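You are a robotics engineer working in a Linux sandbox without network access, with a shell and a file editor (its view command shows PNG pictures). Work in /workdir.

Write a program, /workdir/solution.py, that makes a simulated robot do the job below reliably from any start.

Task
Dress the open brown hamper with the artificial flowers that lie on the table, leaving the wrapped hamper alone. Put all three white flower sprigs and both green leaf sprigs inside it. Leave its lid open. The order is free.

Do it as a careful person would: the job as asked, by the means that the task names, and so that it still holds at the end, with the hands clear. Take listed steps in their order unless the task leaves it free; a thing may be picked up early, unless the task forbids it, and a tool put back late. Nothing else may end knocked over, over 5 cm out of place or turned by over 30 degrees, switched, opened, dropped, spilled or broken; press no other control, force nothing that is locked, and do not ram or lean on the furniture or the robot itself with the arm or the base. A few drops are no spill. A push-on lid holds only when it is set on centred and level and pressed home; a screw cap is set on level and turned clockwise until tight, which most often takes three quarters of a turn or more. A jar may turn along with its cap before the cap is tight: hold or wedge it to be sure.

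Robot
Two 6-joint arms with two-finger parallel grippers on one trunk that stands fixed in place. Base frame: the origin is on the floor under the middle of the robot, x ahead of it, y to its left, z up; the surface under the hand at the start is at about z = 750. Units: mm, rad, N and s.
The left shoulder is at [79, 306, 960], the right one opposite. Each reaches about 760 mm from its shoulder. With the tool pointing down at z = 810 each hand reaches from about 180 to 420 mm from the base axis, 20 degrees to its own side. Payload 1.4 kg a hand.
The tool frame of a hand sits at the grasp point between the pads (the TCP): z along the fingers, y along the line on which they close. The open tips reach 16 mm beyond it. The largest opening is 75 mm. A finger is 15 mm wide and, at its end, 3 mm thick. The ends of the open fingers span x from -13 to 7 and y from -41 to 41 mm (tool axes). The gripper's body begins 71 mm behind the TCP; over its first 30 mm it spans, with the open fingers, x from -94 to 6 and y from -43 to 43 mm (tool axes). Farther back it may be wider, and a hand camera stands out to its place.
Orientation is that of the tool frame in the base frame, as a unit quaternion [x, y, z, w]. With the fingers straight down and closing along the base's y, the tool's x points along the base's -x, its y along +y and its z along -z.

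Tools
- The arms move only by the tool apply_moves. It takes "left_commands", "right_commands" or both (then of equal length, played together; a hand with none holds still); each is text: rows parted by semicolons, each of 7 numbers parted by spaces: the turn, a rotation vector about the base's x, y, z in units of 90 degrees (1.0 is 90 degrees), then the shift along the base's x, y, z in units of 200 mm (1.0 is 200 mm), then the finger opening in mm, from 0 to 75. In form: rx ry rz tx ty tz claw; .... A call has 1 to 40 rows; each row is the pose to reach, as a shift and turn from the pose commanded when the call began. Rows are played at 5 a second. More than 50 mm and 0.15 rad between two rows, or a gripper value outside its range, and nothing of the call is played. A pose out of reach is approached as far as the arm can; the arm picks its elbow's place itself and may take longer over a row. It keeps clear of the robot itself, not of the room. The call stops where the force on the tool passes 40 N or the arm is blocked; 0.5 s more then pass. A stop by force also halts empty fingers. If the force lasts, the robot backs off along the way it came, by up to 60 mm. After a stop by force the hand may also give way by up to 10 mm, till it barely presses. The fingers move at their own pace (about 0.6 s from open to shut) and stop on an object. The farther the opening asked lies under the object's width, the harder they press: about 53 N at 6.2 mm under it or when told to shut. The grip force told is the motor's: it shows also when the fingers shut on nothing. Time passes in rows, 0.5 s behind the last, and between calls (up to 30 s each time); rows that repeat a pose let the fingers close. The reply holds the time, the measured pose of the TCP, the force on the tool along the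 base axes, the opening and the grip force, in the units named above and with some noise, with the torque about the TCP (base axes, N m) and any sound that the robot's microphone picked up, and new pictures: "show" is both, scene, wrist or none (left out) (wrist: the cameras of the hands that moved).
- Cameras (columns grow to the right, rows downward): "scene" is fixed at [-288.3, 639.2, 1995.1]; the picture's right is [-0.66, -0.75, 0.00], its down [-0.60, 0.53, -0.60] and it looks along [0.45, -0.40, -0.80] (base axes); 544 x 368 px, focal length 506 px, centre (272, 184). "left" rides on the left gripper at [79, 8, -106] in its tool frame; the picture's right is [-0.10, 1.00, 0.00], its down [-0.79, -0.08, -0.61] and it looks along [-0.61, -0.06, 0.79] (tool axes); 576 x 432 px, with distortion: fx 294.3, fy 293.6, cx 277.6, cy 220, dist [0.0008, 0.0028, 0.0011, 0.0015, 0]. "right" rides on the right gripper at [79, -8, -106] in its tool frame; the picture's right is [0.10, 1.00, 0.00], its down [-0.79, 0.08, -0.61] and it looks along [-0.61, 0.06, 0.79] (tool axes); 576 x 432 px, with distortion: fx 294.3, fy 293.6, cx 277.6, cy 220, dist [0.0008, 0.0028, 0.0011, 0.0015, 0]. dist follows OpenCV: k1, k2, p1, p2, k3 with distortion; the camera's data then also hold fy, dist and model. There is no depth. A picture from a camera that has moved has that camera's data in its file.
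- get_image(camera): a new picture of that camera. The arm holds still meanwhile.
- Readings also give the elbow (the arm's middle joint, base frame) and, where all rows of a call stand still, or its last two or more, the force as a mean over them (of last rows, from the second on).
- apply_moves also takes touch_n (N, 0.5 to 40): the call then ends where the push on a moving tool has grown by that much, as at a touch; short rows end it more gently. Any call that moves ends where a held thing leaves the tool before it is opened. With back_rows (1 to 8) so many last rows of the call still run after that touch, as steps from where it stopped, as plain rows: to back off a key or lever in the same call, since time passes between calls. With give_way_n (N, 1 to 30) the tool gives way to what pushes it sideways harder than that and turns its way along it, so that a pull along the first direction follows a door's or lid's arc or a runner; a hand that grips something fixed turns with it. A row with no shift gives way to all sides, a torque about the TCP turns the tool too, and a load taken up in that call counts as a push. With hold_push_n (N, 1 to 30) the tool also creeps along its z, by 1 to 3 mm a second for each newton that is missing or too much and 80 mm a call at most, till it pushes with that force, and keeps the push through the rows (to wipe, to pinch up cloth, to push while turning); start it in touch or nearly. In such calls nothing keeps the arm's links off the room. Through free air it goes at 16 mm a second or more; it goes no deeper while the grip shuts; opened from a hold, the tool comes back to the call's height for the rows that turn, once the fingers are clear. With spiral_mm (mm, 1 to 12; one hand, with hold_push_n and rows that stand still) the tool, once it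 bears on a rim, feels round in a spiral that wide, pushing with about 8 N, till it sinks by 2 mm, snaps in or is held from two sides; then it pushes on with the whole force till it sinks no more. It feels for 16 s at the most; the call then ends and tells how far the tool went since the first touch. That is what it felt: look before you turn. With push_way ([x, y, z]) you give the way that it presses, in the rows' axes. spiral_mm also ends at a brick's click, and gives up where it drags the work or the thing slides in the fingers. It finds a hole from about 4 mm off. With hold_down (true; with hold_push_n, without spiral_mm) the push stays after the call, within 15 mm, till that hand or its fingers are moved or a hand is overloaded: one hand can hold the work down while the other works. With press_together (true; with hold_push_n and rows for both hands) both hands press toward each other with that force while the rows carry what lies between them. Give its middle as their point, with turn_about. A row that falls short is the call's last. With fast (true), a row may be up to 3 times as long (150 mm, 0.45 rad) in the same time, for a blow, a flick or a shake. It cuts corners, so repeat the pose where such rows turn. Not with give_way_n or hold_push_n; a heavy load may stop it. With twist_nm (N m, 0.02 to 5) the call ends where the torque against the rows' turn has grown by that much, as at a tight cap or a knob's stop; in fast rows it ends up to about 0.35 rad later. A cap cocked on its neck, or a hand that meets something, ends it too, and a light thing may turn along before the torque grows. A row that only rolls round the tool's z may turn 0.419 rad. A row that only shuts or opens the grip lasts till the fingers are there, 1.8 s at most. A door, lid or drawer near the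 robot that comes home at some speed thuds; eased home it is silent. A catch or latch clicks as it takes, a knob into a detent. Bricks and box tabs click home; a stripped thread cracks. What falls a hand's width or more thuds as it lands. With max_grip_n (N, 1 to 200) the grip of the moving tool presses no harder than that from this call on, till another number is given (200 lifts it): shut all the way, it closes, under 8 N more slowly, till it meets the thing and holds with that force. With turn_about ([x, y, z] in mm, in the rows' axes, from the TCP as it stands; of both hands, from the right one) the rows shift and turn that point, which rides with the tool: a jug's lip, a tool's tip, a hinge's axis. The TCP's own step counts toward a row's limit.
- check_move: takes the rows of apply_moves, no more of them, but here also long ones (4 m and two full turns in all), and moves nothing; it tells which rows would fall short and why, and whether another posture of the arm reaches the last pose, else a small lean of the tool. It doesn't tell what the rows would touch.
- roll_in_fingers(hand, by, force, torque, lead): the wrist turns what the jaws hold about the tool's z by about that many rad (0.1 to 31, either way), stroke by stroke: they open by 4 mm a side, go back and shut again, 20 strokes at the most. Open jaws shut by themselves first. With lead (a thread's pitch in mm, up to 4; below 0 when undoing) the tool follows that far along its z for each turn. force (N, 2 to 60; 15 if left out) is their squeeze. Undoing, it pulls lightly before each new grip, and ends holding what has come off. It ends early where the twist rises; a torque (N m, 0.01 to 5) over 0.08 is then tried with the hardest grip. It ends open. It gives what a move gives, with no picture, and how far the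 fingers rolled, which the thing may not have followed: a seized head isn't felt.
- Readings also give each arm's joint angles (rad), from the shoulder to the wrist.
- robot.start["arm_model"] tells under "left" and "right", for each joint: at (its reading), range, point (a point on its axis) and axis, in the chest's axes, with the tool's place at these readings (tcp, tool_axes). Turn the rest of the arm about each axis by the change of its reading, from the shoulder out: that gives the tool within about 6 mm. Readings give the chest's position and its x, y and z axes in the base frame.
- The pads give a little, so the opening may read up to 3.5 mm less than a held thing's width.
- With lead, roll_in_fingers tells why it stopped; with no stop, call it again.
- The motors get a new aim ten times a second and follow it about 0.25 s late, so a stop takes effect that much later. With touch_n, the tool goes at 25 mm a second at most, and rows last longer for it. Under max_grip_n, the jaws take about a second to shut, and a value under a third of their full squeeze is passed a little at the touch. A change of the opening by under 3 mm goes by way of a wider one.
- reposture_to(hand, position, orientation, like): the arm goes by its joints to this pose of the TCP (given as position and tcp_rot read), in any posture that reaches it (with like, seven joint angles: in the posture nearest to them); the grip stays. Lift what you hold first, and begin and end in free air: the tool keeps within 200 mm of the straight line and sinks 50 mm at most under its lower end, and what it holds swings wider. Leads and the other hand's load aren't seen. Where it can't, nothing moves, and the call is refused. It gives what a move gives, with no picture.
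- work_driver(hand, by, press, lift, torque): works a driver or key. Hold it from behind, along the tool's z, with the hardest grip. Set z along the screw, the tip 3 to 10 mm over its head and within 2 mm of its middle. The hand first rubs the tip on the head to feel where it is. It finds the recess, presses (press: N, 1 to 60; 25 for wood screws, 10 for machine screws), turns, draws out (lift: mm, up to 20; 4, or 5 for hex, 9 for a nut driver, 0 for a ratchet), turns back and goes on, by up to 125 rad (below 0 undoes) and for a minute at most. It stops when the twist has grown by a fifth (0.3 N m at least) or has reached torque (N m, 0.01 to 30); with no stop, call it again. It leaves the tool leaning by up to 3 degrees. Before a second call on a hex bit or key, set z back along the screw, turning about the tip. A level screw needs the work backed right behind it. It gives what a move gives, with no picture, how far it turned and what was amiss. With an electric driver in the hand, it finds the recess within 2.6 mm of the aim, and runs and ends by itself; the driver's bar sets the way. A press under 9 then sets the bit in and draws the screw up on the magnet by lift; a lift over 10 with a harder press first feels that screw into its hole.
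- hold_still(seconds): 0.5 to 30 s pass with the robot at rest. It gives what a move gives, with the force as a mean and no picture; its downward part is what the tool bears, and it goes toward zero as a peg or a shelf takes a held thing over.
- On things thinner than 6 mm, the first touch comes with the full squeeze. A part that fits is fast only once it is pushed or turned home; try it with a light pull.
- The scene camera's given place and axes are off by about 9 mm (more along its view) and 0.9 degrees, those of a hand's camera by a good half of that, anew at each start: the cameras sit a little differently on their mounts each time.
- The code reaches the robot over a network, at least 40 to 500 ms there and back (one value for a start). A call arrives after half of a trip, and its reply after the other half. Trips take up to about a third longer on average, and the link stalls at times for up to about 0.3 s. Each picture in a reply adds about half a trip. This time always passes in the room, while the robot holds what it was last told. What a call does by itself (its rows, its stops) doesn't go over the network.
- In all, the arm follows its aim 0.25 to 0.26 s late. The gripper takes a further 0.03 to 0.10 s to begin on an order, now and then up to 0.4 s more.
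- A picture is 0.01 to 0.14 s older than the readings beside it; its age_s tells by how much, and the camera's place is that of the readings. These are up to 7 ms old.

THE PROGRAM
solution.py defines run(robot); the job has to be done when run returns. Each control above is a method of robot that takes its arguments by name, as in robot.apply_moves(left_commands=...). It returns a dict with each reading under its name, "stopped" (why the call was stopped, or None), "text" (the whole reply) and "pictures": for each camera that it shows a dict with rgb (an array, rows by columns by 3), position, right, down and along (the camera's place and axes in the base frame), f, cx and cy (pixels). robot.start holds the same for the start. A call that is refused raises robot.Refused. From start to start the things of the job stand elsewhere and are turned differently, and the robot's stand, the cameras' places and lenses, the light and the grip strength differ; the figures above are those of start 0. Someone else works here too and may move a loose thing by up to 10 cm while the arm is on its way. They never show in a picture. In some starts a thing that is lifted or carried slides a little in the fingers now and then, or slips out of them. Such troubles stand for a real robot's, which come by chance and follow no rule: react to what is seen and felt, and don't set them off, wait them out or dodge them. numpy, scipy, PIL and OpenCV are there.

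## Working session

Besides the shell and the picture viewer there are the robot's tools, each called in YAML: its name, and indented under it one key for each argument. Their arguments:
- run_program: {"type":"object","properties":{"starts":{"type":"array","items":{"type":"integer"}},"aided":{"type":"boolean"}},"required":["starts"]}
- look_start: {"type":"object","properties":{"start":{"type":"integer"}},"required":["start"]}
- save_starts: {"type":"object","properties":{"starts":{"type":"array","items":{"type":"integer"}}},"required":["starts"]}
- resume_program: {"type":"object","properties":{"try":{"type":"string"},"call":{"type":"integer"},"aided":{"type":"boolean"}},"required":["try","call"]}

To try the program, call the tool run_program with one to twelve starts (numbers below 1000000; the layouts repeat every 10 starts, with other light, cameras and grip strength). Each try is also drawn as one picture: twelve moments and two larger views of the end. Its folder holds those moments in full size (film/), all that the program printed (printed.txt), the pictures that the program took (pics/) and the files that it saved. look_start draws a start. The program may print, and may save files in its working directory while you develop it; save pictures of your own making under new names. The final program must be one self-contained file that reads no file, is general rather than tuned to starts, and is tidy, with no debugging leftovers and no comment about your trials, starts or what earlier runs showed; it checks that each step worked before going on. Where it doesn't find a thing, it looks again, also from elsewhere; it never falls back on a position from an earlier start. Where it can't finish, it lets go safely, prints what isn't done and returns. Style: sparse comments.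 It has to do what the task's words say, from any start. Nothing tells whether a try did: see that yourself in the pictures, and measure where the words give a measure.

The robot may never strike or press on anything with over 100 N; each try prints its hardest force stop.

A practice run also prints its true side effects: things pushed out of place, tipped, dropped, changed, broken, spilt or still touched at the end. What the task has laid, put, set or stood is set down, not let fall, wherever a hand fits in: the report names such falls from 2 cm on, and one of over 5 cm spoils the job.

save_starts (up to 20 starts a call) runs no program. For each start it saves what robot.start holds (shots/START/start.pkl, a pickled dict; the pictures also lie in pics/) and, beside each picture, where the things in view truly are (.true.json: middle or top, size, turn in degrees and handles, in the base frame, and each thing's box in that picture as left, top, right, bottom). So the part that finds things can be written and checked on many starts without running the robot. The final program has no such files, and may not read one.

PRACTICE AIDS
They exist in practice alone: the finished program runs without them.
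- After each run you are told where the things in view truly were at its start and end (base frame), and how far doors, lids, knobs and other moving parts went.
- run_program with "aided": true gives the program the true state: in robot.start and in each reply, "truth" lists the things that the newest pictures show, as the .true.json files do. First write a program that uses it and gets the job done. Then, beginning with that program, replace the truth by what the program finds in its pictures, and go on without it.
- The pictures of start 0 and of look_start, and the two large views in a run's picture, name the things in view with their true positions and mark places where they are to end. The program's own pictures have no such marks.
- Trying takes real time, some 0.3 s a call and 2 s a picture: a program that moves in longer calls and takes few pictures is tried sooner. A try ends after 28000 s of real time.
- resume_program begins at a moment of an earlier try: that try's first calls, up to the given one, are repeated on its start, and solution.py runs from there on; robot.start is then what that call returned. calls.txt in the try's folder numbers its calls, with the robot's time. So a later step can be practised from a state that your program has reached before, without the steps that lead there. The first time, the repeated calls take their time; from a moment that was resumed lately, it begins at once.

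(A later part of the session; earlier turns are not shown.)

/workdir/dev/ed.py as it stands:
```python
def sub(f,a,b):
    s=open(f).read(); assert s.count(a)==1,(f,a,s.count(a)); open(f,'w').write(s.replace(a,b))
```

```bash
cd /workdir/dev; cat p6_job.py
```

```text
# ---------------------------------------------------------------- moving

PARKED = {'left': np.array([.95, -.2, 1.95, 1.3, 0, 0]), 'right': np.array([-.95, -.2, 1.95, 1.3, 0, 0])}
BRISK, GENTLE = 24., 12.


class Trouble(Exception):
    """A step did not work out; the job goes on from a new look."""


def spaced(hand, corners, step):
    """Postures along the straight joint path through the corners, at most a step apart, slower toward the ends."""
    dense = np.vstack([np.linspace(a, b, 30, endpoint=False) for a, b in zip(corners, corners[1:])] + [corners[-1]])
    f = forward(hand, dense)
    moved = [np.linalg.norm(np.diff(f[part], axis=0), axis=-1) for part in ('p', 'wrist')]
    turned = np.linalg.norm(np.diff(f['R'], axis=0), axis=(1, 2)) / np.sqrt(2)
    way = np.r_[0, np.cumsum(np.maximum.reduce(moved + [230 * turned]) + 1e-6)]
    count = int(way[-1] / step) + 2
    marks = np.cumsum(np.r_[.5, np.ones(count - 2), .5]) * way[-1] / (count - 1)
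    return np.stack([np.interp(marks, way, joint) for joint in dense.T], 1)


class Arms:
    """Moves in true postures, which are the read ones plus the calibration's offsets."""

    def __init__(self, robot, space):
        self.robot, self.space, self.reply = robot, space, robot.start
        self.aim = {hand: self.read(hand) for hand in HANDS}
        self.opening = dict.fromkeys(HANDS, 75)
        self.parked = set()

    def read(self, hand):
        return inverse(hand, *read_pose(self.reply, hand))

    def posture(self, hand):
        return self.read(hand) + self.space.calibration[hand]

    def tip(self, hand):
        f = forward(hand, self.posture(hand))
        return f['p'] + f['R'] @ TIP

    def holding(self, hand):
        return self.opening[hand] == 0 and self.reply[hand + '_grip_width'] > .7

    def send(self, hand, postures, opening, show='none'):
        start, poses = forward(hand, self.aim[hand]), forward(hand, postures)
        turns = Rot.from_matrix(poses['R'] @ start['R'].T).as_rotvec() / (np.pi / 2)
        rows = np.c_[turns, (poses['p'] - start['p']) / 200, np.full(len(postures), opening)]
        text = '; '.join(' '.join(f'{v:.5f}' for v in row) for row in rows)
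        self.reply = self.robot.apply_moves(**{hand + '_commands': text}, show=show)
        cut_short = self.reply['stopped'] or 'out of reach' in self.reply['text']
        self.aim[hand] = self.read(hand) if cut_short else postures[-1]
        self.opening[hand] = opening
        self.parked.discard(hand)
        return not cut_short

    def follow(self, hand, postures, opening, step=BRISK, trust=.4, show='none'):
        """Go through the postures. The soft arm trails its aim; trust is the share of that lag made up for."""
        self.aim[hand] = self.aim[hand] + trust * (self.read(hand) - self.aim[hand])
        path = spaced(hand, np.vstack([self.aim[hand], postures - self.space.calibration[hand]]), step)
        if show != 'none':
            path = np.vstack([path, path[-1]])
        parts = np.array_split(path, len(path) // 28 + 1)
        return all(self.send(hand, part, opening, show if part is parts[-1] else 'none') for part in parts)

    def grip(self, hand, opening):
        for _ in range(2):
            if self.send(hand, np.tile(self.aim[hand], (3, 1)), opening):
                break

    def ease(self, hand, depth=0.):
        """Stop pressing, but for an aim that much below where the hand is."""
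        p, R = read_pose(self.reply, hand)
        self.send(hand, inverse(hand, p - depth * UP, R)[None], self.opening[hand])

    def release(self, hand):
        self.ease(hand)
        self.grip(hand, RELEASE_OPENING)

    def lag(self, hand):
        return forward(hand, self.read(hand))['p'] - forward(hand, self.aim[hand])['p']

    def travel(self, hand, goal, opening, load=None, show='none'):
        """Go to a posture by a clear path, with the other arm out of the way."""
        if goal is not PARKED[hand]:
            self.park(other_hand(hand))
        start = self.posture(hand)
        path = plan_path(self.space, hand, start, goal, opening, load)
        if path is None:
            raise Trouble(f'no clear path for the {hand} arm')
        arrived = self.follow(hand, path, opening, show=show)
        if load is not None and not self.holding(hand):
            return
        if not arrived or np.linalg.norm(self.lag(hand)) > 30:
            self.space.note_bump(hand, self.posture(hand), opening)
            self.retreat(hand, np.vstack([start, path]), opening)
            raise Trouble(f'the {hand} arm met something')

    def retreat(self, hand, path, opening):
        """Go back to the beginning of a path from somewhere on it."""
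        path = spaced(hand, path, GENTLE)
        here = np.argmin(np.linalg.norm(path - self.posture(hand), axis=1))
        self.follow(hand, path[here::-1], opening, GENTLE)

    def park(self, hand):
        if hand not in self.parked:
            self.travel(hand, PARKED[hand], RELEASE_OPENING)
            self.parked.add(hand)


# ---------------------------------------------------------------- the job

TABLE_SPOTS = np.array([[x, y, TABLE] for x in range(200, 740, 55) for y in range(-660, 661, 55)], float)


def finger_offset(view, opening):
    """How far along the tool's y the camera shows the light gap between the dark fingers."""
    y, z = np.meshgrid(np.arange(-60, 60.1, .5), np.arange(-2, 11, 2.))
    uv, _ = view.project(view.mount, np.dstack([np.full(y.shape, 4.), y, z]))
    colour = np.log(lookup(view.image, uv) + 1)
    light = (colour.max(-1) + np.ptp(colour, axis=-1)).mean(0)
    offsets, edge, band = np.arange(-14, 14.1, .5), opening / 2 - 1, np.arange(.5, 3.1, .5)
    inside, outside = (np.interp(offsets[:, None] + np.r_[reach, -reach], y[0], light).sum(1)
                       for reach in (edge - band, edge + band))
    return offsets[np.argmax(inside - outside)]


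class Job:
    """Keeps the sprigs seen on the table, those laid in the hamper, and the table spots still to be looked at."""

    def __init__(self, robot):
        views = [View(robot.start, name) for name in CAMERAS]
        self.views = {view.name: view for view in views}
        self.calibration = Calibration(views)
        self.space = Space(self.calibration)
        self.arms = Arms(robot, self.space)
        self.sprigs, self.awkward, self.laid, self.used = [], [], [], []
        self.unseen, self.suspected = np.ones(len(TABLE_SPOTS), bool), np.zeros(len(TABLE_SPOTS), bool)
        self.likely = np.ones(len(TABLE_SPOTS))
        self.settled, self.blocked = False, 0
        for hand in HANDS:
            self.space.mark_free(self.arms.tip(hand) + 45 * heading(np.arange(8) * np.pi / 4))

    def locate_hamper(self):
        views = list(self.views.values())
        pose, score = self.calibration.locate(views)
        self.calibration.restart_at(pose)
        say('locate', pose, score)
        return score > .08 and self.calibration.follow(views) > .5

    def peer_inward(self):
        """Raise both hands where they stand, and turn their cameras toward the middle of the table."""
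        for hand, yaw in zip(HANDS, (-1., 1.)):
            axes = tool_axes(np.array([0, yaw]), np.zeros(2), np.zeros(2))
            postures = tip_posture(hand, self.arms.tip(hand) + 90 * UP, axes)
            self.arms.follow(hand, postures, LOOK_OPENING, GENTLE, show='both')
            self.new_views()

    def take_stock(self):
        """Find the hamper, and the sprigs that are in view."""
        if not self.locate_hamper():
            self.peer_inward()
            if not self.locate_hamper():
                raise Trouble('the open hamper is not to be seen')
        self.space.mark_free(from_hamper(self.space.hamper, HULL))
        x, y, _ = np.abs(TABLE_SPOTS - [self.space.hamper[0], 0, 0]).T
        self.likely = .1 + ramp(x, 220, 110) * ramp(y, 650, 450)
        for hand in HANDS:
            self.note_sprigs(self.views[hand])

    def new_views(self):
        reply = self.arms.reply
        views = [View(reply, name) for name in CAMERAS if name in reply['pictures']]
        self.views.update({view.name: view for view in views})
        return views

    def fit_hamper(self, views):
        """The hamper counts as settled if the views show it, and where it was thought to be."""
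        before = self.space.hamper.copy()
        share = self.calibration.follow(views) if views[0].name == 'scene' else self.calibration.refine(views)
        self.space.mark_free(from_hamper(self.space.hamper, HULL))
        say('hamper', self.space.hamper * [1, 1, 57.3], 'share %.2f' % share, [np.degrees(self.calibration[h]) for h in HANDS])
        moved = (np.abs(self.space.hamper - before) > [25, 25, .12]).any()
        if moved and self.laid:
            self.suspected |= self.suspect(before)  # what lay in it may have stayed behind
        self.settled = share > .35 and not moved

    def note_sprigs(self, view):
        """Bring the list of the sprigs on the table up to date with a picture."""
        camera = self.calibration.camera(view)
        top = TopView(view, camera, TABLE)

        def sight(points):
            return visibility(view, camera, self.space.hamper, points, view.hidden)

        found = [sprig for sprig in find_sprigs(top)
                 if not in_hamper(self.space.hamper, sprig.at(np.median(sprig.grips)))]
        green = top.places[top.stem & top.bright][::4]
        green = green[~hamper_hides(self.space.hamper, camera[0], green) & ~in_hamper(self.space.hamper, green)]
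        glimpsed = (np.linalg.norm(TABLE_SPOTS[:, None] - green, axis=-1) < 50).sum(1) > 15
        self.likely[glimpsed] = 6
        self.unseen &= (sight(TABLE_SPOTS) < np.where(glimpsed, .8, .4)) & ~in_hamper(self.space.hamper, TABLE_SPOTS)
        self.suspected &= self.unseen
        earlier, self.sprigs = self.sprigs, list(found)
        for old in earlier:
            if any(old.distance(new.points()).min() < 18 and abs(np.sin(new.angle - old.angle)) < .2 for new in found):
                continue
            if (sight(old.at(np.linspace(old.tail, old.neck, 8))) > .4).mean() < .6:
                self.sprigs.append(old)
            else:
                self.suspect(old.origin)
        for new in found:
            if new.whole:
                self.space.mark_free(new.points())
            self.likely[new.distance(TABLE_SPOTS) < 90] = 6
        say('found', found)
        return found

    def suspect(self, point):
        """A sprig may have come to lie anywhere near this point."""
        near = np.linalg.norm(TABLE_SPOTS[:, :2] - point[:2], axis=1) < 170
        self.unseen[near], self.likely[near] = True, 6
        return near

    def look(self, points, worth, hands=HANDS):
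        """Show the points to whichever hand's camera sees them best; None if none does."""
        plans = {hand: plan_look(self.space, self.views[hand], self.arms.posture(hand), points, worth, self.used)
                 for hand in hands}
        side = np.average(points[:, 1], weights=worth)
        hand = min(plans, key=lambda hand: plans[hand][2] + abs(side - ROOT[hand][1]) / 100)
        posture, gain, cost = plans[hand]
        say('look', hand, 'gain %.2f cost %.1f' % (gain, cost))
        if gain < .02 or cost > 60:
            return None
        self.arms.travel(hand, posture, LOOK_OPENING, show='both')
        self.fit_hamper(self.new_views())
        self.used.append(self.calibration.camera(self.views[hand])[0])
        return self.note_sprigs(self.views[hand])

    def survey_hamper(self, hand):
        """A look at the whole hamper also tells where this arm truly is."""
        outline = from_hamper(self.space.hamper, HULL[HULL[:, 2] > 100])
        if self.look(outline, np.ones(len(outline)), [hand]) is None or not self.settled:
            raise Trouble(f'the {hand} camera could not make out the hamper')
        self.space.berth[hand] = 0.

    def uppermost(self):
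        """The sprigs whose stems lie freest of the others, the one nearest to the arm at work first."""
        def gap(sprig):
            stem = sprig.at(np.linspace(sprig.tail, sprig.neck, 20))
            return min([other.distance(stem).min() for other in self.sprigs if other is not sprig] + [8])

        def way(sprig):
            failures = sum(sprig.distance(point) < 20 for point in self.awkward)
            return failures, min(np.linalg.norm(self.arms.tip(hand) - sprig.origin) + 500 * (hand in self.arms.parked)
                                 for hand in HANDS)

        return sorted((sprig for sprig in self.sprigs if gap(sprig) > max(map(gap, self.sprigs)) - 1), key=way)

    def look_at(self, target):
        """Look at a sprig and, as far as it goes, at its neighbours."""
        points, worth = [], []
        for sprig in self.sprigs:
            margin = 20 if sprig.whole else 60
            line = sprig.at(np.linspace(sprig.tail - margin, sprig.head + margin, 9))
            points += [line + side * heading(sprig.angle + np.pi / 2) for side in (-25, 0, 25)]
            worth += [1 if sprig is target else .15 * (target.distance(line).min() < 100)] * 27
        return self.look(np.vstack(points), np.array(worth))

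    def find_next(self):
        """Look until a sprig that can be taken is in full view; None if the table shows no more."""
        self.used = []
        doubts, sweeps = 0, 0
        for _ in range(24):
            missing = len(self.laid) < SPRIG_COUNT
            self.sprigs = [sprig for sprig in self.sprigs if missing or sprig.whole]
            if self.sprigs:
                target = self.uppermost()[0]
                found = self.look_at(target)
                if found is None:
                    self.sprigs.remove(target)
            else:
                worth = (self.unseen if missing else self.suspected) * self.likely
                found = self.look(TABLE_SPOTS, worth) if worth.any() else None
                if found is None:
                    sweeps += 1
                    if sweeps > missing:
                        return None
                    self.unseen[:] = True
            shown = [sprig for sprig in self.uppermost() if sprig in (found or [])]
            doubts += len(shown) > 0
            for sprig in sorted(shown, key=lambda sprig: not sprig.whole):
                if sprig.whole or doubts > 3:
                    return sprig if sprig.whole else replace(sprig, head=max(sprig.head, sprig.neck + 45))
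        return None

    def pick(self, hand, sprig, x):
        """Take the sprig by its stem; returns how it is held."""
        arms = self.arms
        opening = np.clip(2 * sprig.room - 14, 16, GRASP_OPENING)

        def plan():
            option = pick_options(self.space, hand, sprig, x[None])
            if option['crowding'][0] > CROWDED + .1:
                raise Trouble('no room for the hand at the sprig')
            return option['Q'][0], option['hold'][0], option['tip'][0]

        def seen_again(tolerance):
            self.fit_hamper(self.new_views())
            view = self.views[hand]
            again = match_sprig(sprig, TopView(view, self.calibration.camera(view), TABLE), spot, tolerance)
            say('again', again and (again.origin - sprig.origin, round(np.degrees(again.angle - sprig.angle))))
            if again is None:
                self.note_sprigs(view)
                self.suspect(spot)
                raise Trouble('the sprig is not where it was')
            return again

        Q, hold, spot = plan()
        arms.travel(hand, Q[-1], 50, show='both')
        sprig = seen_again(25)
        Q, hold, spot = plan()
        try:
            arms.follow(hand, Q[:0:-1], opening, GENTLE, show='wrist')
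            if arms.reply['stopped'] or np.linalg.norm(arms.lag(hand)) > 18:
                self.space.note_bump(hand, arms.posture(hand), opening)
                raise Trouble('the hand met something on its way down')
            sprig = seen_again(12)
            side = forward(hand, Q[0])['R'][:, 1] * [1, 1, 0]
            offset = finger_offset(self.views[hand], opening)
            sprig = replace(sprig, origin=sprig.origin - offset * side)
            Q, hold, spot = plan()
            say('low', arms.tip(hand) - spot, 'offset', offset)
            self.pinch(hand, spot, forward(hand, Q[0])['R'], opening)
        except Trouble:
            self.awkward.append(sprig.origin)
            arms.grip(hand, opening)
            arms.follow(hand, Q[2:], opening, GENTLE, trust=0)
            raise
        arms.follow(hand, Q[1:], 0, GENTLE, trust=0)
        if not arms.holding(hand):
            arms.follow(hand, Q[2:], opening, GENTLE)
        self.check_held(hand)
        return Q, hold

    def pinch(self, hand, spot, R, opening):
        """Go down till the fingertips bear lightly on the table, and shut them on the stem."""
        arms = self.arms
        spot = spot + 10 * R[2, 1] * R[:, 1] * [1, 1, 0]  # a rolled hand's upper finger could pass over the stem
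        for heights, trust in (([14, -14], 1.), ([-24], 0.)):
            arms.follow(hand, tip_posture(hand, spot + np.outer(heights, UP), R), opening, 6, trust)
            say('pressed', arms.tip(hand) - spot, arms.lag(hand), arms.reply[hand + '_ft_force'])
            if arms.reply['stopped'] or arms.lag(hand)[2] > 6:
                break
        if arms.tip(hand)[2] > TABLE + 16:
            self.space.note_bump(hand, arms.posture(hand), opening)
            raise Trouble('the fingers did not get down to the table')
        self.calibration.touch(hand, arms.read(hand))
        arms.ease(hand, 5 + opening / 2 * abs(R[2, 1]))
        say('eased', arms.tip(hand) - spot, arms.reply[hand + '_ft_force'])
        arms.grip(hand, 0)
        say('grip', arms.reply[hand + '_grip_width'], arms.tip(hand) - spot)
        if not arms.holding(hand):
            raise Trouble('the fingers missed the stem')

    def carry(self, hand, goal, hold, show='none'):
        self.arms.travel(hand, goal, 0, load_balls(*hold), show)
        self.check_held(hand)

    def check_held(self, hand):
        if not self.arms.holding(hand):
            self.suspect(self.arms.tip(hand))
            raise Trouble('the sprig slipped out of the fingers')

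    def hover(self, hand, hold, avoid):
        """Bring the sprig over the hamper, and plan its last way down from a look at the hamper from there."""
        x, self.settled = None, False

        def options(X):
            return place_options(self.space, hand, np.tile(hold, (len(X), 1)), X, avoid)

        def cost(X):
            return options(X)['cost'] + (0 if x is None else 2 * np.abs(X - x)[:, 2:4].sum(1))

        for _ in range(5):
            x, _ = search(cost, PLACE_LO, PLACE_HI, 4000, 16, 200, None if x is None else x[None])
            option = {name: value[0] for name, value in options(x[None]).items()}
            say('place', x * [1, 1, 57, 1, 57, 57, 57], 'cost %.1f crowding %.2f' % (option['cost'], option['crowding']))
            if option['crowding'] > CROWDED + .1:
                raise Trouble('no room for the hand in the hamper')
            if self.settled and np.abs(option['Q'][-1] - self.arms.posture(hand)).max() < .15:
                return option
            self.carry(hand, option['Q'][-1], hold, 'both')
            self.fit_hamper(self.new_views())
        raise Trouble('the hamper could not be made out')

    def place(self, hand, hold):
        """Lay the held sprig on the hamper's floor, or on the sprigs that lie there."""
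        arms, avoid = self.arms, list(self.laid)
        for highest in (22, 22, 40):
            option = self.hover(hand, hold, avoid)
            Q = option['Q']
            for part in (Q[:1:-1], Q[1::-1]):
                free = arms.follow(hand, part, 0, GENTLE) and np.linalg.norm(arms.lag(hand)) < 18
                say('down', arms.tip(hand) - option['tip'], arms.lag(hand), arms.reply[hand + '_ft_force'])
                if not free:
                    break
            if arms.holding(hand) and np.linalg.norm(arms.tip(hand) - option['tip']) < highest + 6:
                break
            arms.retreat(hand, Q[::-1], 0)
            self.check_held(hand)
            avoid += [to_hamper(self.space.hamper, option['tip'][None])[:, :2]] * 3
        else:
            self.blocked += 1
            raise Trouble('the hand does not get down into the hamper')
        arms.release(hand)
        arms.follow(hand, Q[1:], RELEASE_OPENING, 16, trust=0, show='wrist')
        self.new_views()
        points = option['tip'] + np.linspace(*hold[:2], 9)[:, None] * heading(option['yaw'])
        inside = to_hamper(self.space.hamper, points)
        if not self.shows_laid(hand, inside):
            self.look(points, np.ones(len(points)), [hand])
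            if not self.shows_laid(hand, inside):
                self.suspect(option['tip'])
                raise Trouble('the sprig is not to be seen in the hamper')
        self.laid.append(inside[:, :2])

    def shows_laid(self, hand, inside):
        """Whether the hand's picture shows a sprig along these points of the hamper's frame."""
        points = from_hamper(self.space.hamper, inside)
        view, way = self.views[hand], points[-1] - points[0]
        floor = TopView(view, self.calibration.camera(view), TABLE + FLOOR)
        green = floor.strip(floor.green, points.mean(0), np.arctan2(way[1], way[0]), reach=90, width=40)
        say('laid', (green.sum(0) > 1).sum())
        return (green.sum(0) > 1).sum() > 40

    def put_back(self, hand, Q, hold):
        self.carry(hand, Q[-1], hold)
        self.arms.follow(hand, Q[-2::-1], 0, GENTLE)
        self.arms.release(hand)
        self.arms.follow(hand, Q[1:], RELEASE_OPENING, GENTLE)

    def transfer(self, sprig):
        self.space.mark_free(sprig.points())
        hand, x = plan_transfer(self.space, sprig)
        if hand is None:
            self.awkward.append(sprig.origin)
            raise Trouble('no hand has room to move the sprig')
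        Q, hold = self.pick(hand, sprig, x)
        self.sprigs = [other for other in self.sprigs if other.distance(sprig.origin) > 5]
        try:
            self.place(hand, hold)
        except Trouble:
            self.suspect(sprig.origin)
            if self.arms.holding(hand):
                self.put_back(hand, Q, hold)
            raise

    def let_go(self, hand):
        """Lower a sprig that can't be taken anywhere till it rests on something, and leave it there."""
        arms = self.arms
        path = [arms.posture(hand)]
        tip, R = arms.tip(hand), forward(hand, path[0])['R']
        for height in np.arange(tip[2] - 20, TABLE - 20, -20):
            path.append(tip_posture(hand, np.r_[tip[:2], height], R))
            if not arms.follow(hand, path[-1], 0, GENTLE, trust=0) or np.linalg.norm(arms.lag(hand)) > 16:
                break
        arms.release(hand)
        arms.follow(hand, np.array(path[::-1]), RELEASE_OPENING, GENTLE, trust=0)
        self.suspect(tip)

    def attempt(self, tries, step, *arguments):
        """Run a step till it goes well, and tell whether it did. No hand holds anything afterwards."""
        for _ in range(tries):
            try:
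                step(*arguments)
                return True
            except (Trouble, self.arms.robot.Refused) as trouble:
                print(f'Step given up: {trouble}')
                for hand in filter(self.arms.holding, HANDS):
                    self.let_go(hand)
        return False

    def fill_hamper(self):
        while self.blocked < 2 and (sprig := self.find_next()):
            self.transfer(sprig)

    def work(self):
        if self.attempt(1, self.take_stock):
            for hand in HANDS:
                self.attempt(3, self.survey_hamper, hand)
            self.attempt(12, self.fill_hamper)
            for hand in HANDS:
                if not self.attempt(2, self.arms.park, hand):
                    print(f'Not done: the {hand} arm is not parked')
        if len(self.laid) < SPRIG_COUNT:
            print(f'Not done: only {len(self.laid)} of the {SPRIG_COUNT} sprigs are known to be in the hamper')
        else:
            print('Done: the sprigs are in the hamper')


def run(robot):
    Job(robot).work()
```

```bash
cd /workdir/dev; cat p0_head.py p1_kin.py p5_plan.py
```

```text
"""Put the five sprigs that lie on the table into the open hamper.

The hamper's outline in the pictures gives its pose and each arm's joint offsets. A hand camera finds the
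sprigs by their stems; each is pinched by the stem, carried on a planned path and laid on the hamper's floor.
Lengths are in mm and angles in rad, in the base frame unless said otherwise.
"""
from copy import copy
from dataclasses import dataclass, replace

import cv2
import numpy as np
from scipy.spatial.transform import Rotation as Rot

HANDS = ('left', 'right')
CAMERAS = ('scene',) + HANDS
SPRIG_COUNT = 5
TABLE = 750.
UP = np.array([0., 0., 1.])
RNG = np.random.default_rng(1)


def unit(v):
    return v / np.maximum(np.linalg.norm(v, axis=-1, keepdims=True), 1e-9)


def dot(a, b):
    return (a * b).sum(-1)


def heading(angle):
    return np.stack([np.cos(angle), np.sin(angle), np.zeros_like(angle)], -1)


def ramp(v, a, b):
    return np.clip((v - a) / (b - a), 0, 1)


def disc(n):
    return cv2.getStructuringElement(cv2.MORPH_ELLIPSE, (n, n))


def other_hand(hand):
    return HANDS[hand == 'left']


# ---------------------------------------------------------------- arm

ROOT = {'left': np.array([60., 300., 960.]), 'right': np.array([60., -300., 960.])}
SHOULDER_OUT, UPPER, LINK4 = 20., 264., 74.
FORE, FORE_BEND = np.hypot(245., 60.), np.arctan2(60., 245.)
WRIST = np.array([-44., 0., -166.3])
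TIP = np.array([0., 0., 16.])
STAND, MAST = (140., 892.), (-75., 35.)  # front, with a margin, and top; x and radius
Q_LO = np.array([-1.6, -.9, .035, -1.535, -1.535, -2.059])
Q_HI = np.array([1.6, 2.059, 2.7, 1.535, 1.535, 2.059])


def forward(hand, q):
    """Tool pose (p, R) and the places of the joints, for any number of postures."""
    out, side = heading(q[..., 0]), heading(q[..., 0] + np.pi / 2)
    pitch = np.cumsum(q[..., 1:4], -1)

    def way(a):
        return np.sin(a)[..., None] * out + np.cos(a)[..., None] * UP

    shoulder = ROOT[hand] + SHOULDER_OUT * out
    elbow = shoulder + UPPER * way(pitch[..., 0])
    knuckle = elbow + FORE * way(pitch[..., 1] - FORE_BEND)
    wrist = knuckle + LINK4 * way(pitch[..., 2])
    axis = way(pitch[..., 2] - np.pi / 2)
    z = np.cos(q[..., 4:5]) * way(pitch[..., 2]) + np.sin(q[..., 4:5]) * side
    x = -np.cos(q[..., 5:6]) * axis + np.sin(q[..., 5:6]) * np.cross(axis, z)
    R = np.stack([x, np.cross(z, x), z], -1)
    return dict(p=wrist - R @ WRIST, R=R, shoulder=shoulder, elbow=elbow, knuckle=knuckle,
                wrist=wrist, axis=axis, fore=way(pitch[..., 1]))


def inverse(hand, p, R):
    """The posture for a tool pose; out of reach, the elbow's angle comes out too small."""
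    w = p + R @ WRIST - ROOT[hand]
    q1 = np.arctan2(w[..., 1], w[..., 0])
    out, side = heading(q1), heading(q1 + np.pi / 2)
    x, z = R[..., 0], R[..., 2]
    pitch = np.arctan2(dot(z, out), z[..., 2]) % (2 * np.pi)
    axis = -np.cos(pitch)[..., None] * out + np.sin(pitch)[..., None] * UP
    r = dot(w, out) - SHOULDER_OUT - LINK4 * np.sin(pitch)
    h = w[..., 2] - LINK4 * np.cos(pitch)
    c = (r * r + h * h - UPPER ** 2 - FORE ** 2) / (2 * UPPER * FORE)
    bend = np.where(c < 1, np.arccos(np.clip(c, -1, 1)), 1 - c)
    q2 = np.arctan2(r, h) - np.arctan2(FORE * np.sin(bend), UPPER + FORE * np.cos(bend))
    q3 = bend + FORE_BEND
    q5 = np.arcsin(np.clip(dot(z, side), -1, 1))
    q6 = np.arctan2(dot(x, np.cross(axis, z)), -dot(x, axis))
    return np.stack([q1, q2, q3, pitch - q2 - q3, q5, q6], -1)


def joint_room(q):
    """How far a posture is from the joints' ends, a straight elbow, and a wrist right over the shoulder."""
    wrist_out = np.sin(np.cumsum(q[..., 1:4], -1) - [0, FORE_BEND, 0]) @ [UPPER, FORE, LINK4]
    return np.minimum.reduce([np.minimum(q - Q_LO, Q_HI - q).min(-1), (q[..., 2] - FORE_BEND - .33) / 2,
                              (wrist_out - 70) / 400])


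def tool_axes(yaw, pitch, roll):
    """Fingers down, the camera facing along yaw; pitch lifts the tips that way, roll turns about it."""
    ahead, left = heading(yaw), heading(yaw + np.pi / 2)
    cp, sp, cr, sr = (f(a)[..., None] for a in (pitch, roll) for f in (np.cos, np.sin))
    y, down = cr * left + sr * UP, sr * left - cr * UP
    return np.stack([-cp * ahead + sp * down, y, sp * ahead + cp * down], -1)


def tip_posture(hand, tip, R):
    return inverse(hand, tip - R @ TIP, R)


def hand_balls(opening):
    """Rows of x, y, z in the tool frame, radius and the clearance wanted."""
    w = opening / 2
    half = [(-2, w, 8, 7, 14), (-14, w + 2, -14, 14, 16), (-7, w + 6, -38, 13, 18), (-40, w + 6, -40, 13, 18),
            (-7, w + 10, -62, 13, 20), (-82, w + 10, -64, 13, 20),
            (-7, 34, -79, 14, 22), (-44, 34, -79, 14, 22), (-82, 34, -79, 14, 22)]
    middle = [(-44, 0, -100, 31, 25), (-44, 0, -130, 31, 28), (-82, 0, -96, 16, 22),
              (10, 0, -112, 9, 18), (35, 0, -112, 9, 18), (60, 0, -112, 9, 18), (85, 0, -114, 20, 18)]
    return np.array(half + [(x, -y, z, r, m) for x, y, z, r, m in half] + middle, float)


def arm_balls(hand, q, tool_balls):
    """Centres, radii and wanted clearances of balls that cover the arm, the tool's balls first."""
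    f = forward(hand, q)
    tool = f['p'][..., None, :] + tool_balls[..., :3] @ np.swapaxes(f['R'], -1, -2)
    links = [(f['wrist'], 36), (f['wrist'] + 48 * f['axis'], 39), (f['knuckle'], 38),
             ((f['wrist'] + f['knuckle']) / 2 + 35 * f['axis'], 36), (f['elbow'], 52)]
    links += [(f['knuckle'] - d * f['fore'], 31) for d in (45, 85, 125, 165, 210)]
    links += [(f['elbow'] + t * (f['shoulder'] - f['elbow']), 38) for t in (.25, .5, .75)]
    sizes = tool_balls.reshape(-1, *tool_balls.shape[-2:])[0]
    return (np.concatenate([tool, np.stack([c for c, _ in links], -2)], -2),
            np.r_[sizes[:, 3], [r for _, r in links]], np.r_[sizes[:, 4], [32.] * len(links)])


def robot_distance(hand, q, C, tool_count):
    """Distance of an arm's balls to the stand and the mast, and of the tool's balls to its own upper arm."""
    x, y, z = np.moveaxis(C, -1, 0)
    stand = np.hypot(np.maximum(x - STAND[0], 0), np.maximum(z - STAND[1], 0))
    d = np.minimum(stand, np.hypot(x - MAST[0], y) - MAST[1])
    f = forward(hand, q)
    way = (f['elbow'] - f['shoulder'])[..., None, :] / UPPER
    offset = C[..., :tool_count, :] - f['shoulder'][..., None, :]
    upper = np.linalg.norm(offset - np.clip(dot(offset, way), -40, UPPER)[..., None] * way, axis=-1) - 45
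    d[..., :tool_count] = np.minimum(d[..., :tool_count], upper)
    return d
# ---------------------------------------------------------------- planning

GRASP_OPENING, RELEASE_OPENING, LOOK_OPENING = 30., 18., 4.
HIGH_HOVER, LOW_HOVER = 85., 28.
CROWDED = .75
MAP_CORNER, MAP_STEP, MAP_SIZE = np.array([-200., -1000.]), 5., (400, 260)


def search(cost, lo, hi, first, rounds, each, seeds=None):
    """Minimise a cost over a box by sampling, then by ever finer sampling round the best."""
    lo, hi = np.array(lo, float), np.array(hi, float)
    X = RNG.uniform(lo, hi, (first, len(lo)))
    if seeds is not None:
        X = np.vstack([np.clip(seeds, lo, hi), X])
    c = cost(X)
    for done in np.arange(rounds) / rounds:
        best = np.argsort(c)[:int(40 - 30 * done)]
        X, c = X[best], c[best]
        parents = X[(RNG.random(each) ** 2 * len(X)).astype(int)]
        step = RNG.normal(size=parents.shape) * (RNG.random(parents.shape) < max(.3, 2 / len(lo)))
        new = np.clip(parents + step * (hi - lo) * .14 * .1 ** done, lo, hi)
        X, c = np.vstack([X, new]), np.r_[c, cost(new)]
    return X[np.argmin(c)], c.min()


def load_balls(back, front, pitch, head_ahead):
    """Balls along a held sprig that reaches from back to front, counted from the tips along the heading."""
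    back, front, pitch, head_ahead = np.broadcast_arrays(back, front, pitch, head_ahead)
    tail, head = np.where(head_ahead, back + 3, front - 3), np.where(head_ahead, front - 15, back + 15)
    s = tail[..., None] + (head - tail)[..., None] * np.linspace(0, 1, 8)
    c, n = np.cos(pitch)[..., None], np.sin(pitch)[..., None]
    return np.stack(np.broadcast_arrays(-s * c, 0 * s, 12 + s * n, np.array([0] * 6 + [5, 12]), 24), -1)


class Space:
    """What is known about the room round the arms, and what it costs to be somewhere in it."""

    def __init__(self, calibration):
        self.calibration = calibration
        self.caution, self.posts = 1., []
        self.berth = dict.fromkeys(HANDS, 30.)  # kept from the hamper, on top of the clearance, till the hand sees it
        self.free = np.zeros(MAP_SIZE, np.uint8)
        self.mark_free(np.array([[240, -620], [240, 620]]))

    @property
    def hamper(self):
        return self.calibration['hamper']

    def mark_free(self, points):
        """The space over these points, and from there back to the robot, is taken to hold nothing else."""
        points = np.vstack([points[:, :2] + shift for shift in ([0, 0], [-40, 45], [-40, -45])])
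        outline = np.vstack([points, points * [0, 1] - [200, 0], points * [0, .5] - [200, 0]])
        cells = np.round((outline - MAP_CORNER) / MAP_STEP).astype(np.int32)
        cv2.fillConvexPoly(self.free, cv2.convexHull(cells), 1)
        self.beyond = MAP_STEP * (cv2.distanceTransform(1 - self.free, cv2.DIST_L2, 5)
                                  - cv2.distanceTransform(self.free, cv2.DIST_L2, 5))

    def intrusion(self, C, radius):
        """How far each ball reaches into space that isn't known to be free."""
        cell = np.clip(((C[..., :2] - MAP_CORNER) / MAP_STEP).astype(int), 0, np.array(MAP_SIZE[::-1]) - 1)
        depth = self.beyond[cell[..., 1], cell[..., 0]] + radius + 8
        return np.maximum(depth, 0) * ramp(C[..., 2] - radius, 1130, 1080)

    def note_bump(self, hand, q, opening):
        """What an arm has met is taken to stand, like posts, where the arm reaches farthest into the unknown."""
        tool = hand_balls(opening)
        C, radius, _ = arm_balls(hand, q, tool[tool[:, 2] < -30])
        depth = self.intrusion(C, radius)
        self.posts += list(C[depth > .7 * depth.max()])
        self.caution = 2.
        say('bump', depth.max(), C[depth > .7 * depth.max()].round())

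    def judge(self, hand, q, opening, load=None, lowest=None):
        """Each posture's crowding (0: all the clearance wanted, 1: touching), cost and intrusions (hand, load, arm)."""
        tool = hand_balls(opening)
        bulky = tool[:, 2] < -50
        if load is not None:
            tool = np.concatenate([np.broadcast_to(tool, load.shape[:-2] + tool.shape), load], -2)
        C, radius, wanted = arm_balls(hand, q, tool)
        z = C[..., 2]
        wall, lid = (d - self.berth[hand] for d in hamper_distances(self.hamper, C))
        d = np.minimum.reduce([robot_distance(hand, q, C, tool.shape[-2]), wall, lid])
        d = np.where(np.pad(bulky, (0, len(radius) - len(bulky))), np.minimum(d, z - TABLE - FLOOR), d)
        if lowest is not None:
            d = np.minimum(d, z - lowest)
        room = joint_room(q - self.calibration[hand])
        crowding = np.maximum(np.maximum(1 - (d - radius) / wanted, 0).max(-1), (room < .05) * (1.5 - 10 * room))
        cost = 6 * crowding ** 2 + 20 * np.maximum(crowding - .55, 0) + ramp(room, .15, .05)
        for distance, wide, weight in ((lid, 65, 5 if lowest else 2), (wall, 50, 2 if lowest else 0)):
            cost += weight * ramp((distance - radius).min(-1), wide, 10) ** 2
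        for top in self.posts:
            gap = np.linalg.norm(np.maximum(C - top, [-np.inf, -np.inf, 0]), axis=-1) - radius
            cost += 4 * ramp(gap.min(-1), 20, -30)
        parts = np.split(self.intrusion(C, radius), [len(bulky), tool.shape[-2]], -1)
        depths = np.stack([part.max(-1, initial=0) for part in parts])
        risk = depths[:2].max(0) / 60 + depths[2] / 20 + (depths.max(0) / 130) ** 2
        return crowding, cost + self.caution * risk, depths

    def judge_stroke(self, hand, Q, opening, load=None):
        """The same for strokes of several postures each; those out of reach are not looked at further."""
        room = joint_room(Q - self.calibration[hand]).min(1)
        crowding, cost = 5 - room, 300 - 100 * room
        ok = room > .05
        if ok.any():
            if load is not None and load.ndim == 3:
                load = load[ok, None]
            crowding[ok], cost[ok], _ = (value.max(1) for value in self.judge(hand, Q[ok], opening, load))
        return crowding, cost


def stroke(hand, tip, R, heights, lean, rise=UP):
    """Postures with the tips at these heights from a spot; on the way up the tool may lean for reach."""
    out = unit((tip - ROOT[hand]) * [1, 1, 0])
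    Q = []
    for height in heights:
        share = lean[:, None] * (height / heights[-1]) ** 2
        turn = Rot.from_rotvec(np.cross(out, UP) * share).as_matrix()
        Q.append(tip_posture(hand, tip + rise * height, turn @ R))
    return np.stack(Q, 1)


PICK_HEIGHTS = (0., LOW_HOVER, 55., HIGH_HOVER)
PLACE_HEIGHTS = (0., 30., 60., 85., 110., 135., 165.)
PICK_LO, PICK_HI = [0, 0, -.3, -.55, 0], [1, 1.999, .8, .55, .2]
PLACE_LO, PLACE_HI = [-45, -45, -.55, 0, -.35, -.7, 0], [45, 45, .55, 1.999, .35, .7, .4]


def pick_options(space, hand, sprig, X):
    """X: place along the stem, which way the hand faces, pitch, roll and lean."""
    s = sprig.grips[np.minimum((X[:, 0] * len(sprig.grips)).astype(int), len(sprig.grips) - 1)]
    flipped, pitch, roll = X[:, 1] >= 1, X[:, 2], X[:, 3]
    tip = sprig.at(s) + UP * 7 * np.abs(np.sin(pitch))[:, None]
    yaw = sprig.angle + np.pi * flipped
    rise = UP - np.tan(roll)[:, None] * heading(yaw + np.pi / 2)  # keeps the stem in view between the fingers
    Q = stroke(hand, tip, tool_axes(yaw, pitch, roll), PICK_HEIGHTS, X[:, 4], rise)
    crowding, cost = space.judge_stroke(hand, Q, GRASP_OPENING)
    back, front = np.where(flipped, s - sprig.head, sprig.tail - s), np.where(flipped, s - sprig.tail, sprig.head - s)
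    cost += (pitch / .45) ** 2 + (pitch / .52) ** 4 + (roll / .2) ** 2 + (X[:, 4] / .3) ** 2
    cost += ((back + front) / 110) ** 2
    return dict(Q=Q, crowding=crowding, cost=cost, tip=tip, hold=np.stack([back, front, pitch, ~flipped], -1))


def place_options(space, hand, hold, X, laid=()):
    """X: the sprig's middle and its turn in the hamper, which way the hand faces, slope, roll and lean."""
    back, front, pitch, head_ahead = hold.T
    yaw = space.hamper[2] + np.pi / 2 + X[:, 2] + np.pi * (X[:, 3] >= 1)
    slope, roll = X[:, 4], X[:, 5]
    tip = from_hamper(space.hamper, np.c_[X[:, :2], np.full(len(X), FLOOR)])
    tip -= heading(yaw) * ((back + front) / 2)[:, None]
    lift = np.maximum(-slope * front, -slope * back)
    tip[:, 2] += lift + 7 * np.abs(np.sin(pitch))
    Q = stroke(hand, tip, tool_axes(yaw, pitch + slope, roll), PLACE_HEIGHTS, X[:, 6])
    crowding, cost = space.judge_stroke(hand, Q, RELEASE_OPENING, load_balls(back, front, pitch, head_ahead > 0))
    cost += (lift / 12) ** 2 + (roll / .5) ** 2 + (X[:, 6] / .4) ** 2
    for points in laid:
        cost += .4 * ramp(np.linalg.norm(to_hamper(space.hamper, tip)[:, None, :2] - points, axis=-1).min(1), 25, 8)
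    return dict(Q=Q, crowding=crowding, cost=cost, tip=tip, yaw=yaw)


def plan_transfer(space, sprig):
    """The hand and the pick option from which the sprig is best laid in the hamper; None for both if there is none."""
    n = len(PICK_LO)

    def judge(hand, X):
        pick = pick_options(space, hand, sprig, X[:, :n])
        place = place_options(space, hand, pick['hold'], X[:, n:])
        return np.maximum(pick['crowding'], place['crowding']), pick['cost'] + place['cost']

    def plan(hand):
        X = RNG.uniform(PICK_LO, PICK_HI, (1500, n))
        picks = X[np.argsort(pick_options(space, hand, sprig, X)['cost'])[:250]]
        seeds = np.c_[np.repeat(picks, 20, 0), RNG.uniform(PLACE_LO, PLACE_HI, (5000, len(PLACE_LO)))]
        x, cost = search(lambda X: judge(hand, X)[1], PICK_LO + PLACE_LO, PICK_HI + PLACE_HI, 1, 30, 200, seeds)
        return judge(hand, x[None])[0][0] > CROWDED, cost, hand, tuple(x[:n])

    plans = []
    for attempt in range(6):
        plans += map(plan, HANDS)
        crowded, cost, hand, x = min(plans)
        if not crowded and cost < 4 + 3 * attempt:
            break
    say('transfer', hand, sprig, np.array(x) * [100, 1, 57, 57, 57], 'cost %.1f' % cost, crowded, attempt)
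    return (None, None) if crowded else (hand, np.array(x))


def hump(values, floor=0.):
    """How far values along a path rise above the floor, leaving aside what only fades away from either end."""
    fading = np.maximum(np.minimum.accumulate(values, -1), np.minimum.accumulate(values[..., ::-1], -1)[..., ::-1])
    return (values - np.maximum(fading, floor)).max(-1)


def plan_path(space, hand, start, goal, opening, load=None):
    """Postures that lead clear of everything from start to goal, or None."""
    direct = np.linspace(start, goal, 5)
    ends = forward(hand, direct[::4])

    def judge(X, count):
        corners = direct + np.pad(X.reshape(-1, 3, 6), ((0, 0), (1, 1), (0, 0)))
        legs = np.diff(corners, axis=1)
        Q = (corners[:, :-1, None] + np.linspace(0, 1, count)[:, None] * legs[:, :, None]).reshape(len(X), -1, 6)
        crowding, cost, depths = space.judge(hand, Q, opening, load, lowest=TABLE + 40)
        if load is not None:
            cost += (np.maximum(ends['p'][:, 0].min() - forward(hand, Q)['p'][..., 0], 0) / 60) ** 2
        length = np.linalg.norm(legs * [2, 1.5, 1.5, 1, 1, .5], axis=-1)
        per_length = .6 + .15 * length + (cost + depths.max(0) / 12).reshape(len(X), 4, count).mean(2)
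        excursion = hump(depths, 5).max(0)
        return corners, crowding, excursion, 2 * hump(cost) + excursion / 4 + (per_length * length).sum(1)

    def detours(count):
        """Paths that first draw up and back from either end."""
        shifts = RNG.uniform([-200, -120, 0], [40, 120, 330], (count, 2, 3)) * RNG.random((count, 1, 1)) ** .5
        first, last = np.moveaxis(inverse(hand, ends['p'] + shifts, ends['R']), 1, 0)
        corners = np.stack([first, (first + last) / 2, last], 1) - direct[1:4]
        return (corners + RNG.normal(size=corners.shape) * [[.1], [.25], [.1]]).reshape(count, -1)

    best, path = np.zeros((1, 18)), None
    for count, effort in ((7, 50), (10, 120), (13, 250)):
        seeds = np.vstack([best * np.linspace(0, 1, 8)[:, None], detours(12 * effort)])
        best = search(lambda X: judge(X, count)[3], [-1.2] * 18, [1.2] * 18, 1, 36, effort, seeds)[0][None]
        corners, crowding, excursion, _ = (value[0] for value in judge(best, 30))
        say('path', '%.2f %.2f %.2f' % (crowding.max(), hump(crowding), excursion))
        if hump(crowding, CROWDED + .1) < .05:
            path = corners[1:]
            if excursion < 8 and hump(crowding, .4) < .05:
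                break
    return path


def visibility(view, camera, hamper, points, covered):
    """How well each camera (from 0 to 1) shows each point; covered marks the pixels that are of no use."""
    uv, depth = view.project(camera, points)
    clear = cv2.erode((~covered).astype(np.uint8), disc(31), borderValue=0)
    sight = camera[0][..., None, :] - points
    distance = np.linalg.norm(sight, axis=-1)
    on_table = points[:, 2] < TABLE + 50
    flat = ramp(sight[..., 2] / distance, .5, .85) * ramp(distance, 520, 330) * ~hamper_hides(hamper, camera[0], points)
    return lookup(clear, uv) * (depth > 150) * np.where(on_table, flat, ramp(distance, 650, 400))


def plan_look(space, view, start, points, worth, used):
    """A posture from which the hand's camera shows the points that are worth most, away from the used places."""
    hand = view.name
    covered = view.finger_mask(LOOK_OPENING) > 0

    def postures(X):
        out = np.arctan2(X[:, 1] - ROOT[hand][1], X[:, 0] - ROOT[hand][0])
        return tip_posture(hand, X[:, :3], tool_axes(out + X[:, 3], X[:, 4], X[:, 5]))

    def judge(Q):
        camera = view.hand_camera(Q)
        crowding, cost, depths = space.judge(hand, Q, LOOK_OPENING, lowest=TABLE + 70)
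        cost += 5 * ramp(depths.max(0), 10, 70)
        for place in used:
            cost += 4 * ramp(np.linalg.norm(camera[0] - place, axis=-1), 110, 30)
        gain = visibility(view, camera, space.hamper, points, covered) @ worth / worth.sum()
        return gain, 2 * cost + .3 * np.linalg.norm(Q - start, axis=-1) - 20 * gain + 100 * (crowding > .4)

    y = ROOT[hand][1]
    x, cost = search(lambda X: judge(postures(X))[1], [170, y - 450, TABLE + 130, -1.9, -.6, -.5],
                     [560, y + 450, TABLE + 300, 1.9, .6, .5], 3000, 16, 150)
    q = postures(x[None])
    return q[0], judge(q)[0][0], cost
```

```bash
cd /workdir/dev; cat lateral.py; export OMP_NUM_THREADS=1; python3 lateral.py 30 30 x
```

```text
from lib import *
import re
rows=[]
for d in sorted(glob.glob('/workdir/runs/0*_start*')):
    n=int(d.split('/')[-1][:3])
    if not int(sys.argv[1])<=n<=int(sys.argv[2]) or n in(15,16,17,18,22,23): continue
    try: L=pickle.load(open(d+'/log.pkl','rb')); S=open(d+'/say.txt').read().splitlines()
    except Exception: continue
    for l in S:
        m=re.match(r'\[(\d+) t\d+\] (low|eased|grip \S+) \[(.*?)\]',l)
        if not m: continue
        i=int(m[1]); h=[h for h in HANDS if L[i][1].get(h+'_commands')][0]; p,R=read_pose(L[i][2],h); v=np.array(m[3].split(),float)
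        side=unit(R[:,1]*[1,1,0]); out=unit((p-ROOT[h])*[1,1,0]); sg=np.sign(R[2,1]); side=side*sg
        if m[2]=='low': cur=[abs(np.degrees(np.arcsin(R[2,1]))),side@out,v@side]
        elif m[2]=='eased': cur.append(v@side)
        else: rows.append(cur+[float(m[2].split()[1])]); 
A=np.array(rows); print(len(A),'lateral at eased: mean %.1f sd %.1f max %.1f'%(A[:,3].mean(),A[:,3].std(),abs(A[:,3]).max()),'widths',np.percentile(A[:,4],[0,10,50]))
for name,m in(('side along reach',A[:,1]>.6),('side against reach',A[:,1]<-.6),('across',abs(A[:,1])<=.6)): print(name,m.sum(),'low %.1f eased %.1f sd %.1f'%(A[m,2].mean(),A[m,3].mean(),A[m,3].std()))
if len(sys.argv)>3: print(A[A[:,0]>8])
15 lateral at eased: mean 2.3 sd 2.3 max 6.7 widths [2.3 2.3 2.6]
side along reach 8 low 2.6 eased 3.6 sd 2.1
side against reach 1 low -9.1 eased -1.5 sd 0.0
across 6 low -3.5 eased 1.1 sd 1.1
[[ 13.5   1.   -5.6   1.8   2.7]
 [ 18.5   0.5  -6.6   2.4   2.7]
 [ 14.1   0.9   0.    2.3   2.7]
 [ 16.9  -0.  -15.2   1.1   2.6]
 [ 18.    1.   -4.8   6.7   2.6]
 [ 11.2  -0.2  -9.7   0.9   2.3]
 [ 16.2   1.    7.4   1.2   2.8]]
```

```bash
cd /workdir/dev; export OMP_NUM_THREADS=1; python3 - <<'E'
from ed import sub
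sub('p6_job.py', """        spot = spot + 10 * R[2, 1] * R[:, 1] * [1, 1, 0]  # a rolled hand's upper finger could pass over the stem
""", "")
E
cat seeds.py; cat events.py; python3 build.py; time timeout 560 python3 events.py 78 9 1 2>&1 | tail -30
```

```text
import sys
from mock import *
for a in sys.argv[1:]:
    with contextlib.redirect_stdout(io.StringIO()) as o: M=trial(int(a)%10,int(a),quiet=True)
    print(a,[p['state'] for p in M.sprigs].count('in'),'t%.0f'%M.t,{k:v if v[2:] else v[0] for k,v in M.worst.items() if k!='joint' and v[0]<25},o.getvalue().split('falls')[1].split(']',1)[1].strip()[:150].replace("'Done: the sprigs are in the hamper'",''),flush=True)
import sys
from mock import *
rng=np.random.default_rng(int(sys.argv[1])); only=[int(a) for a in sys.argv[3:]]
def lines(sh): return [np.r_[c,TABLE+3]+np.r_[sh,0]+np.linspace(-L/2,L/2,15)[:,None]*heading(np.radians(y-90)) for c,y,L,_,_ in TS]
def free(P,sh,m=5): return all(box_distance(P-(np.array(lo)+hi)/2-np.r_[sh,0],(np.array(hi)-lo)/2).min()>m for lo,hi in BOXES.values())
for n in range(int(sys.argv[2])):
    lay=int(rng.integers(10)); sh=SH[lay]; h=HP[lay]; pose=np.array([h[0],h[1],np.radians(h[2])]); kind=n%3
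    while True:
        d=rng.uniform(40,100)*heading(rng.uniform(0,7)); turn=rng.uniform(-.35,.35); Ls=lines(sh)
        if kind==0:
            k=int(rng.integers(5)); P=Ls.pop(k); m=P.mean(0); P=m+d+Rot.from_rotvec(UP*turn).apply(P-m)
            if hamper_distance(pose,P).min()>25 and not in_hamper(pose,P).any() and free(P,sh,15) and P[:,0].min()>200+sh[0] and np.linalg.norm(P[:,None]-np.vstack(Ls),axis=-1).min()>20:
                tr=rng.choice([60,110,200,300]); ev=move_sprig(k,(d[0],d[1],tr),turn); txt=f'sprig {k} {d[:2].round()} {turn:.2f} {tr}'; break
        elif kind==1:
            dd=np.r_[d[:2],turn]; P=np.vstack(Ls); q=pose+dd
            if hamper_distance(q,P).min()>20 and not in_hamper(q,P).any() and free(from_hamper(q,HULL),sh) and from_hamper(q,BODY_HULL)[:,0].min()>175+sh[0]:
                k=int(rng.choice([0,0,1,3])); when=['held',1,4][rng.integers(3)]; ev=move_hamper(dd,k,when); txt=f'hamper {dd[:2].round()} {turn:.2f} {k} {when}'; break
        else:
            k,z=int(rng.integers(5)),int(rng.choice([20,60,120,200,250])); ev=slip(k,z); txt=f'slip {k} {z}'; break
    seed=int(rng.integers(1000))
    if only and n not in only: continue
    print(n,txt,end=' '); M=trial(lay,seed,events=[ev],quiet=not only)
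if only: P=[p for p in M.pics if p[0][-1]!="s"][-24:]; sheet([p for _,p in P],"/workdir/viz/a.png",cols=6,scale=.55,labels=[l for l,_ in P])
1470 lines
[59 t191] found [<[479. 347.] a316 L192 st132 r22 W>, <[497. 304.] a179 L164 st122 r22 W>]
[59 t191] transfer left <[479. 347.] a316 L192 st132 r22 W> [68.7  0.1 -2.1  8.4  3.3] cost 22.0 True 5
Step given up: no hand has room to move the sprig
[59 t191] look left gain 0.93 cost -18.1
[59 t191] path -0.00 -0.00 -1.98
[60 t194] hamper [495.8 -25.6 -37. ] share 0.98 [array([-0.3, -0.3,  0.1, -0.5, -1.2,  1.3]), array([-0.8, -0.1, -0.1, -1.1,  0. , -0.7])]
[60 t194] found [<[479. 348.] a319 L189 st121 r22 W>, <[496. 303.] a180 L161 st97 r20 W>]
[60 t194] transfer left <[479. 348.] a319 L189 st121 r22 W> [72.4  0.9 -1.4  8.8  0.5] cost 21.9 True 5
Step given up: no hand has room to move the sprig
[60 t194] look left gain 0.96 cost -19.0
[60 t194] path -0.00 -0.00 -1.98
[61 t197] hamper [496.  -25.6 -36.9] share 0.98 [array([-0.3, -0.3,  0.1, -0.5, -1.1,  1.3]), array([-0.8, -0.1, -0.1, -1.1,  0. , -0.7])]
[61 t197] found [<[482. 344.] a316 L199 st104 r22 W>, <[498. 304.] a178 L164 st100 r20 W>]
[61 t197] transfer left <[482. 344.] a316 L199 st104 r22 W> [84.8  1.  -5.3  8.3  6.1] cost 22.2 True 5
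Step given up: no hand has room to move the sprig
[61 t197] look left gain 0.92 cost -18.1
[61 t197] path -0.00 -0.00 -1.98
[62 t200] hamper [496.1 -25.8 -37. ] share 0.97 [array([-0.3, -0.4,  0.1, -0.6, -1. ,  1.4]), array([-0.8, -0.1, -0.1, -1.1,  0. , -0.7])]
[62 t200] found [<[480. 346.] a316 L192 st115 r22 W>]
[62 t200] transfer left <[480. 346.] a316 L192 st115 r22 W> [85.2  0.5  0.5 10.6  2.3] cost 22.1 True 5
Step given up: no hand has room to move the sprig
[62 t200] look left gain 0.93 cost -17.5
[62 t200] path -0.00 -0.00 0.00
[64 t207] hamper [496.1 -25.8 -37. ] share 0.97 [array([-0.3, -0.4,  0.1, -0.6, -1. ,  1.4]), array([-0.8, -0.1, -0.1, -1.1,  0. , -0.7])]
[64 t207] found [<[477. 346.] a317 L188 st132 r22 W>, <[498. 299.] a181 L163 st125 r22 W>]
[64 t207] transfer left <[477. 346.] a317 L188 st132 r22 W> [66.   0.4 -1.8  6.3  0.4] cost 22.9 True 5
Step given up: no hand has room to move the sprig
[64 t207] path -0.00 -0.00 0.00
Not done: only 3 of the 5 sprigs are known to be in the hamper
RESULT 4 713 None 3 t215 calls 66 pics 59 cpu 164 {'joint': 9, 'self': (41, 49), 'wall': (11, 45), 'lid': (29, 21), 'organiser': (62, 54), 'wrapped': (48, 13), 'tin': (38, 40), 'jar': (117, 40), 'arms': (375, 21)} falls [5, 7, 9] []
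real	2m44.205s
user	2m40.765s
sys	0m3.239s
```

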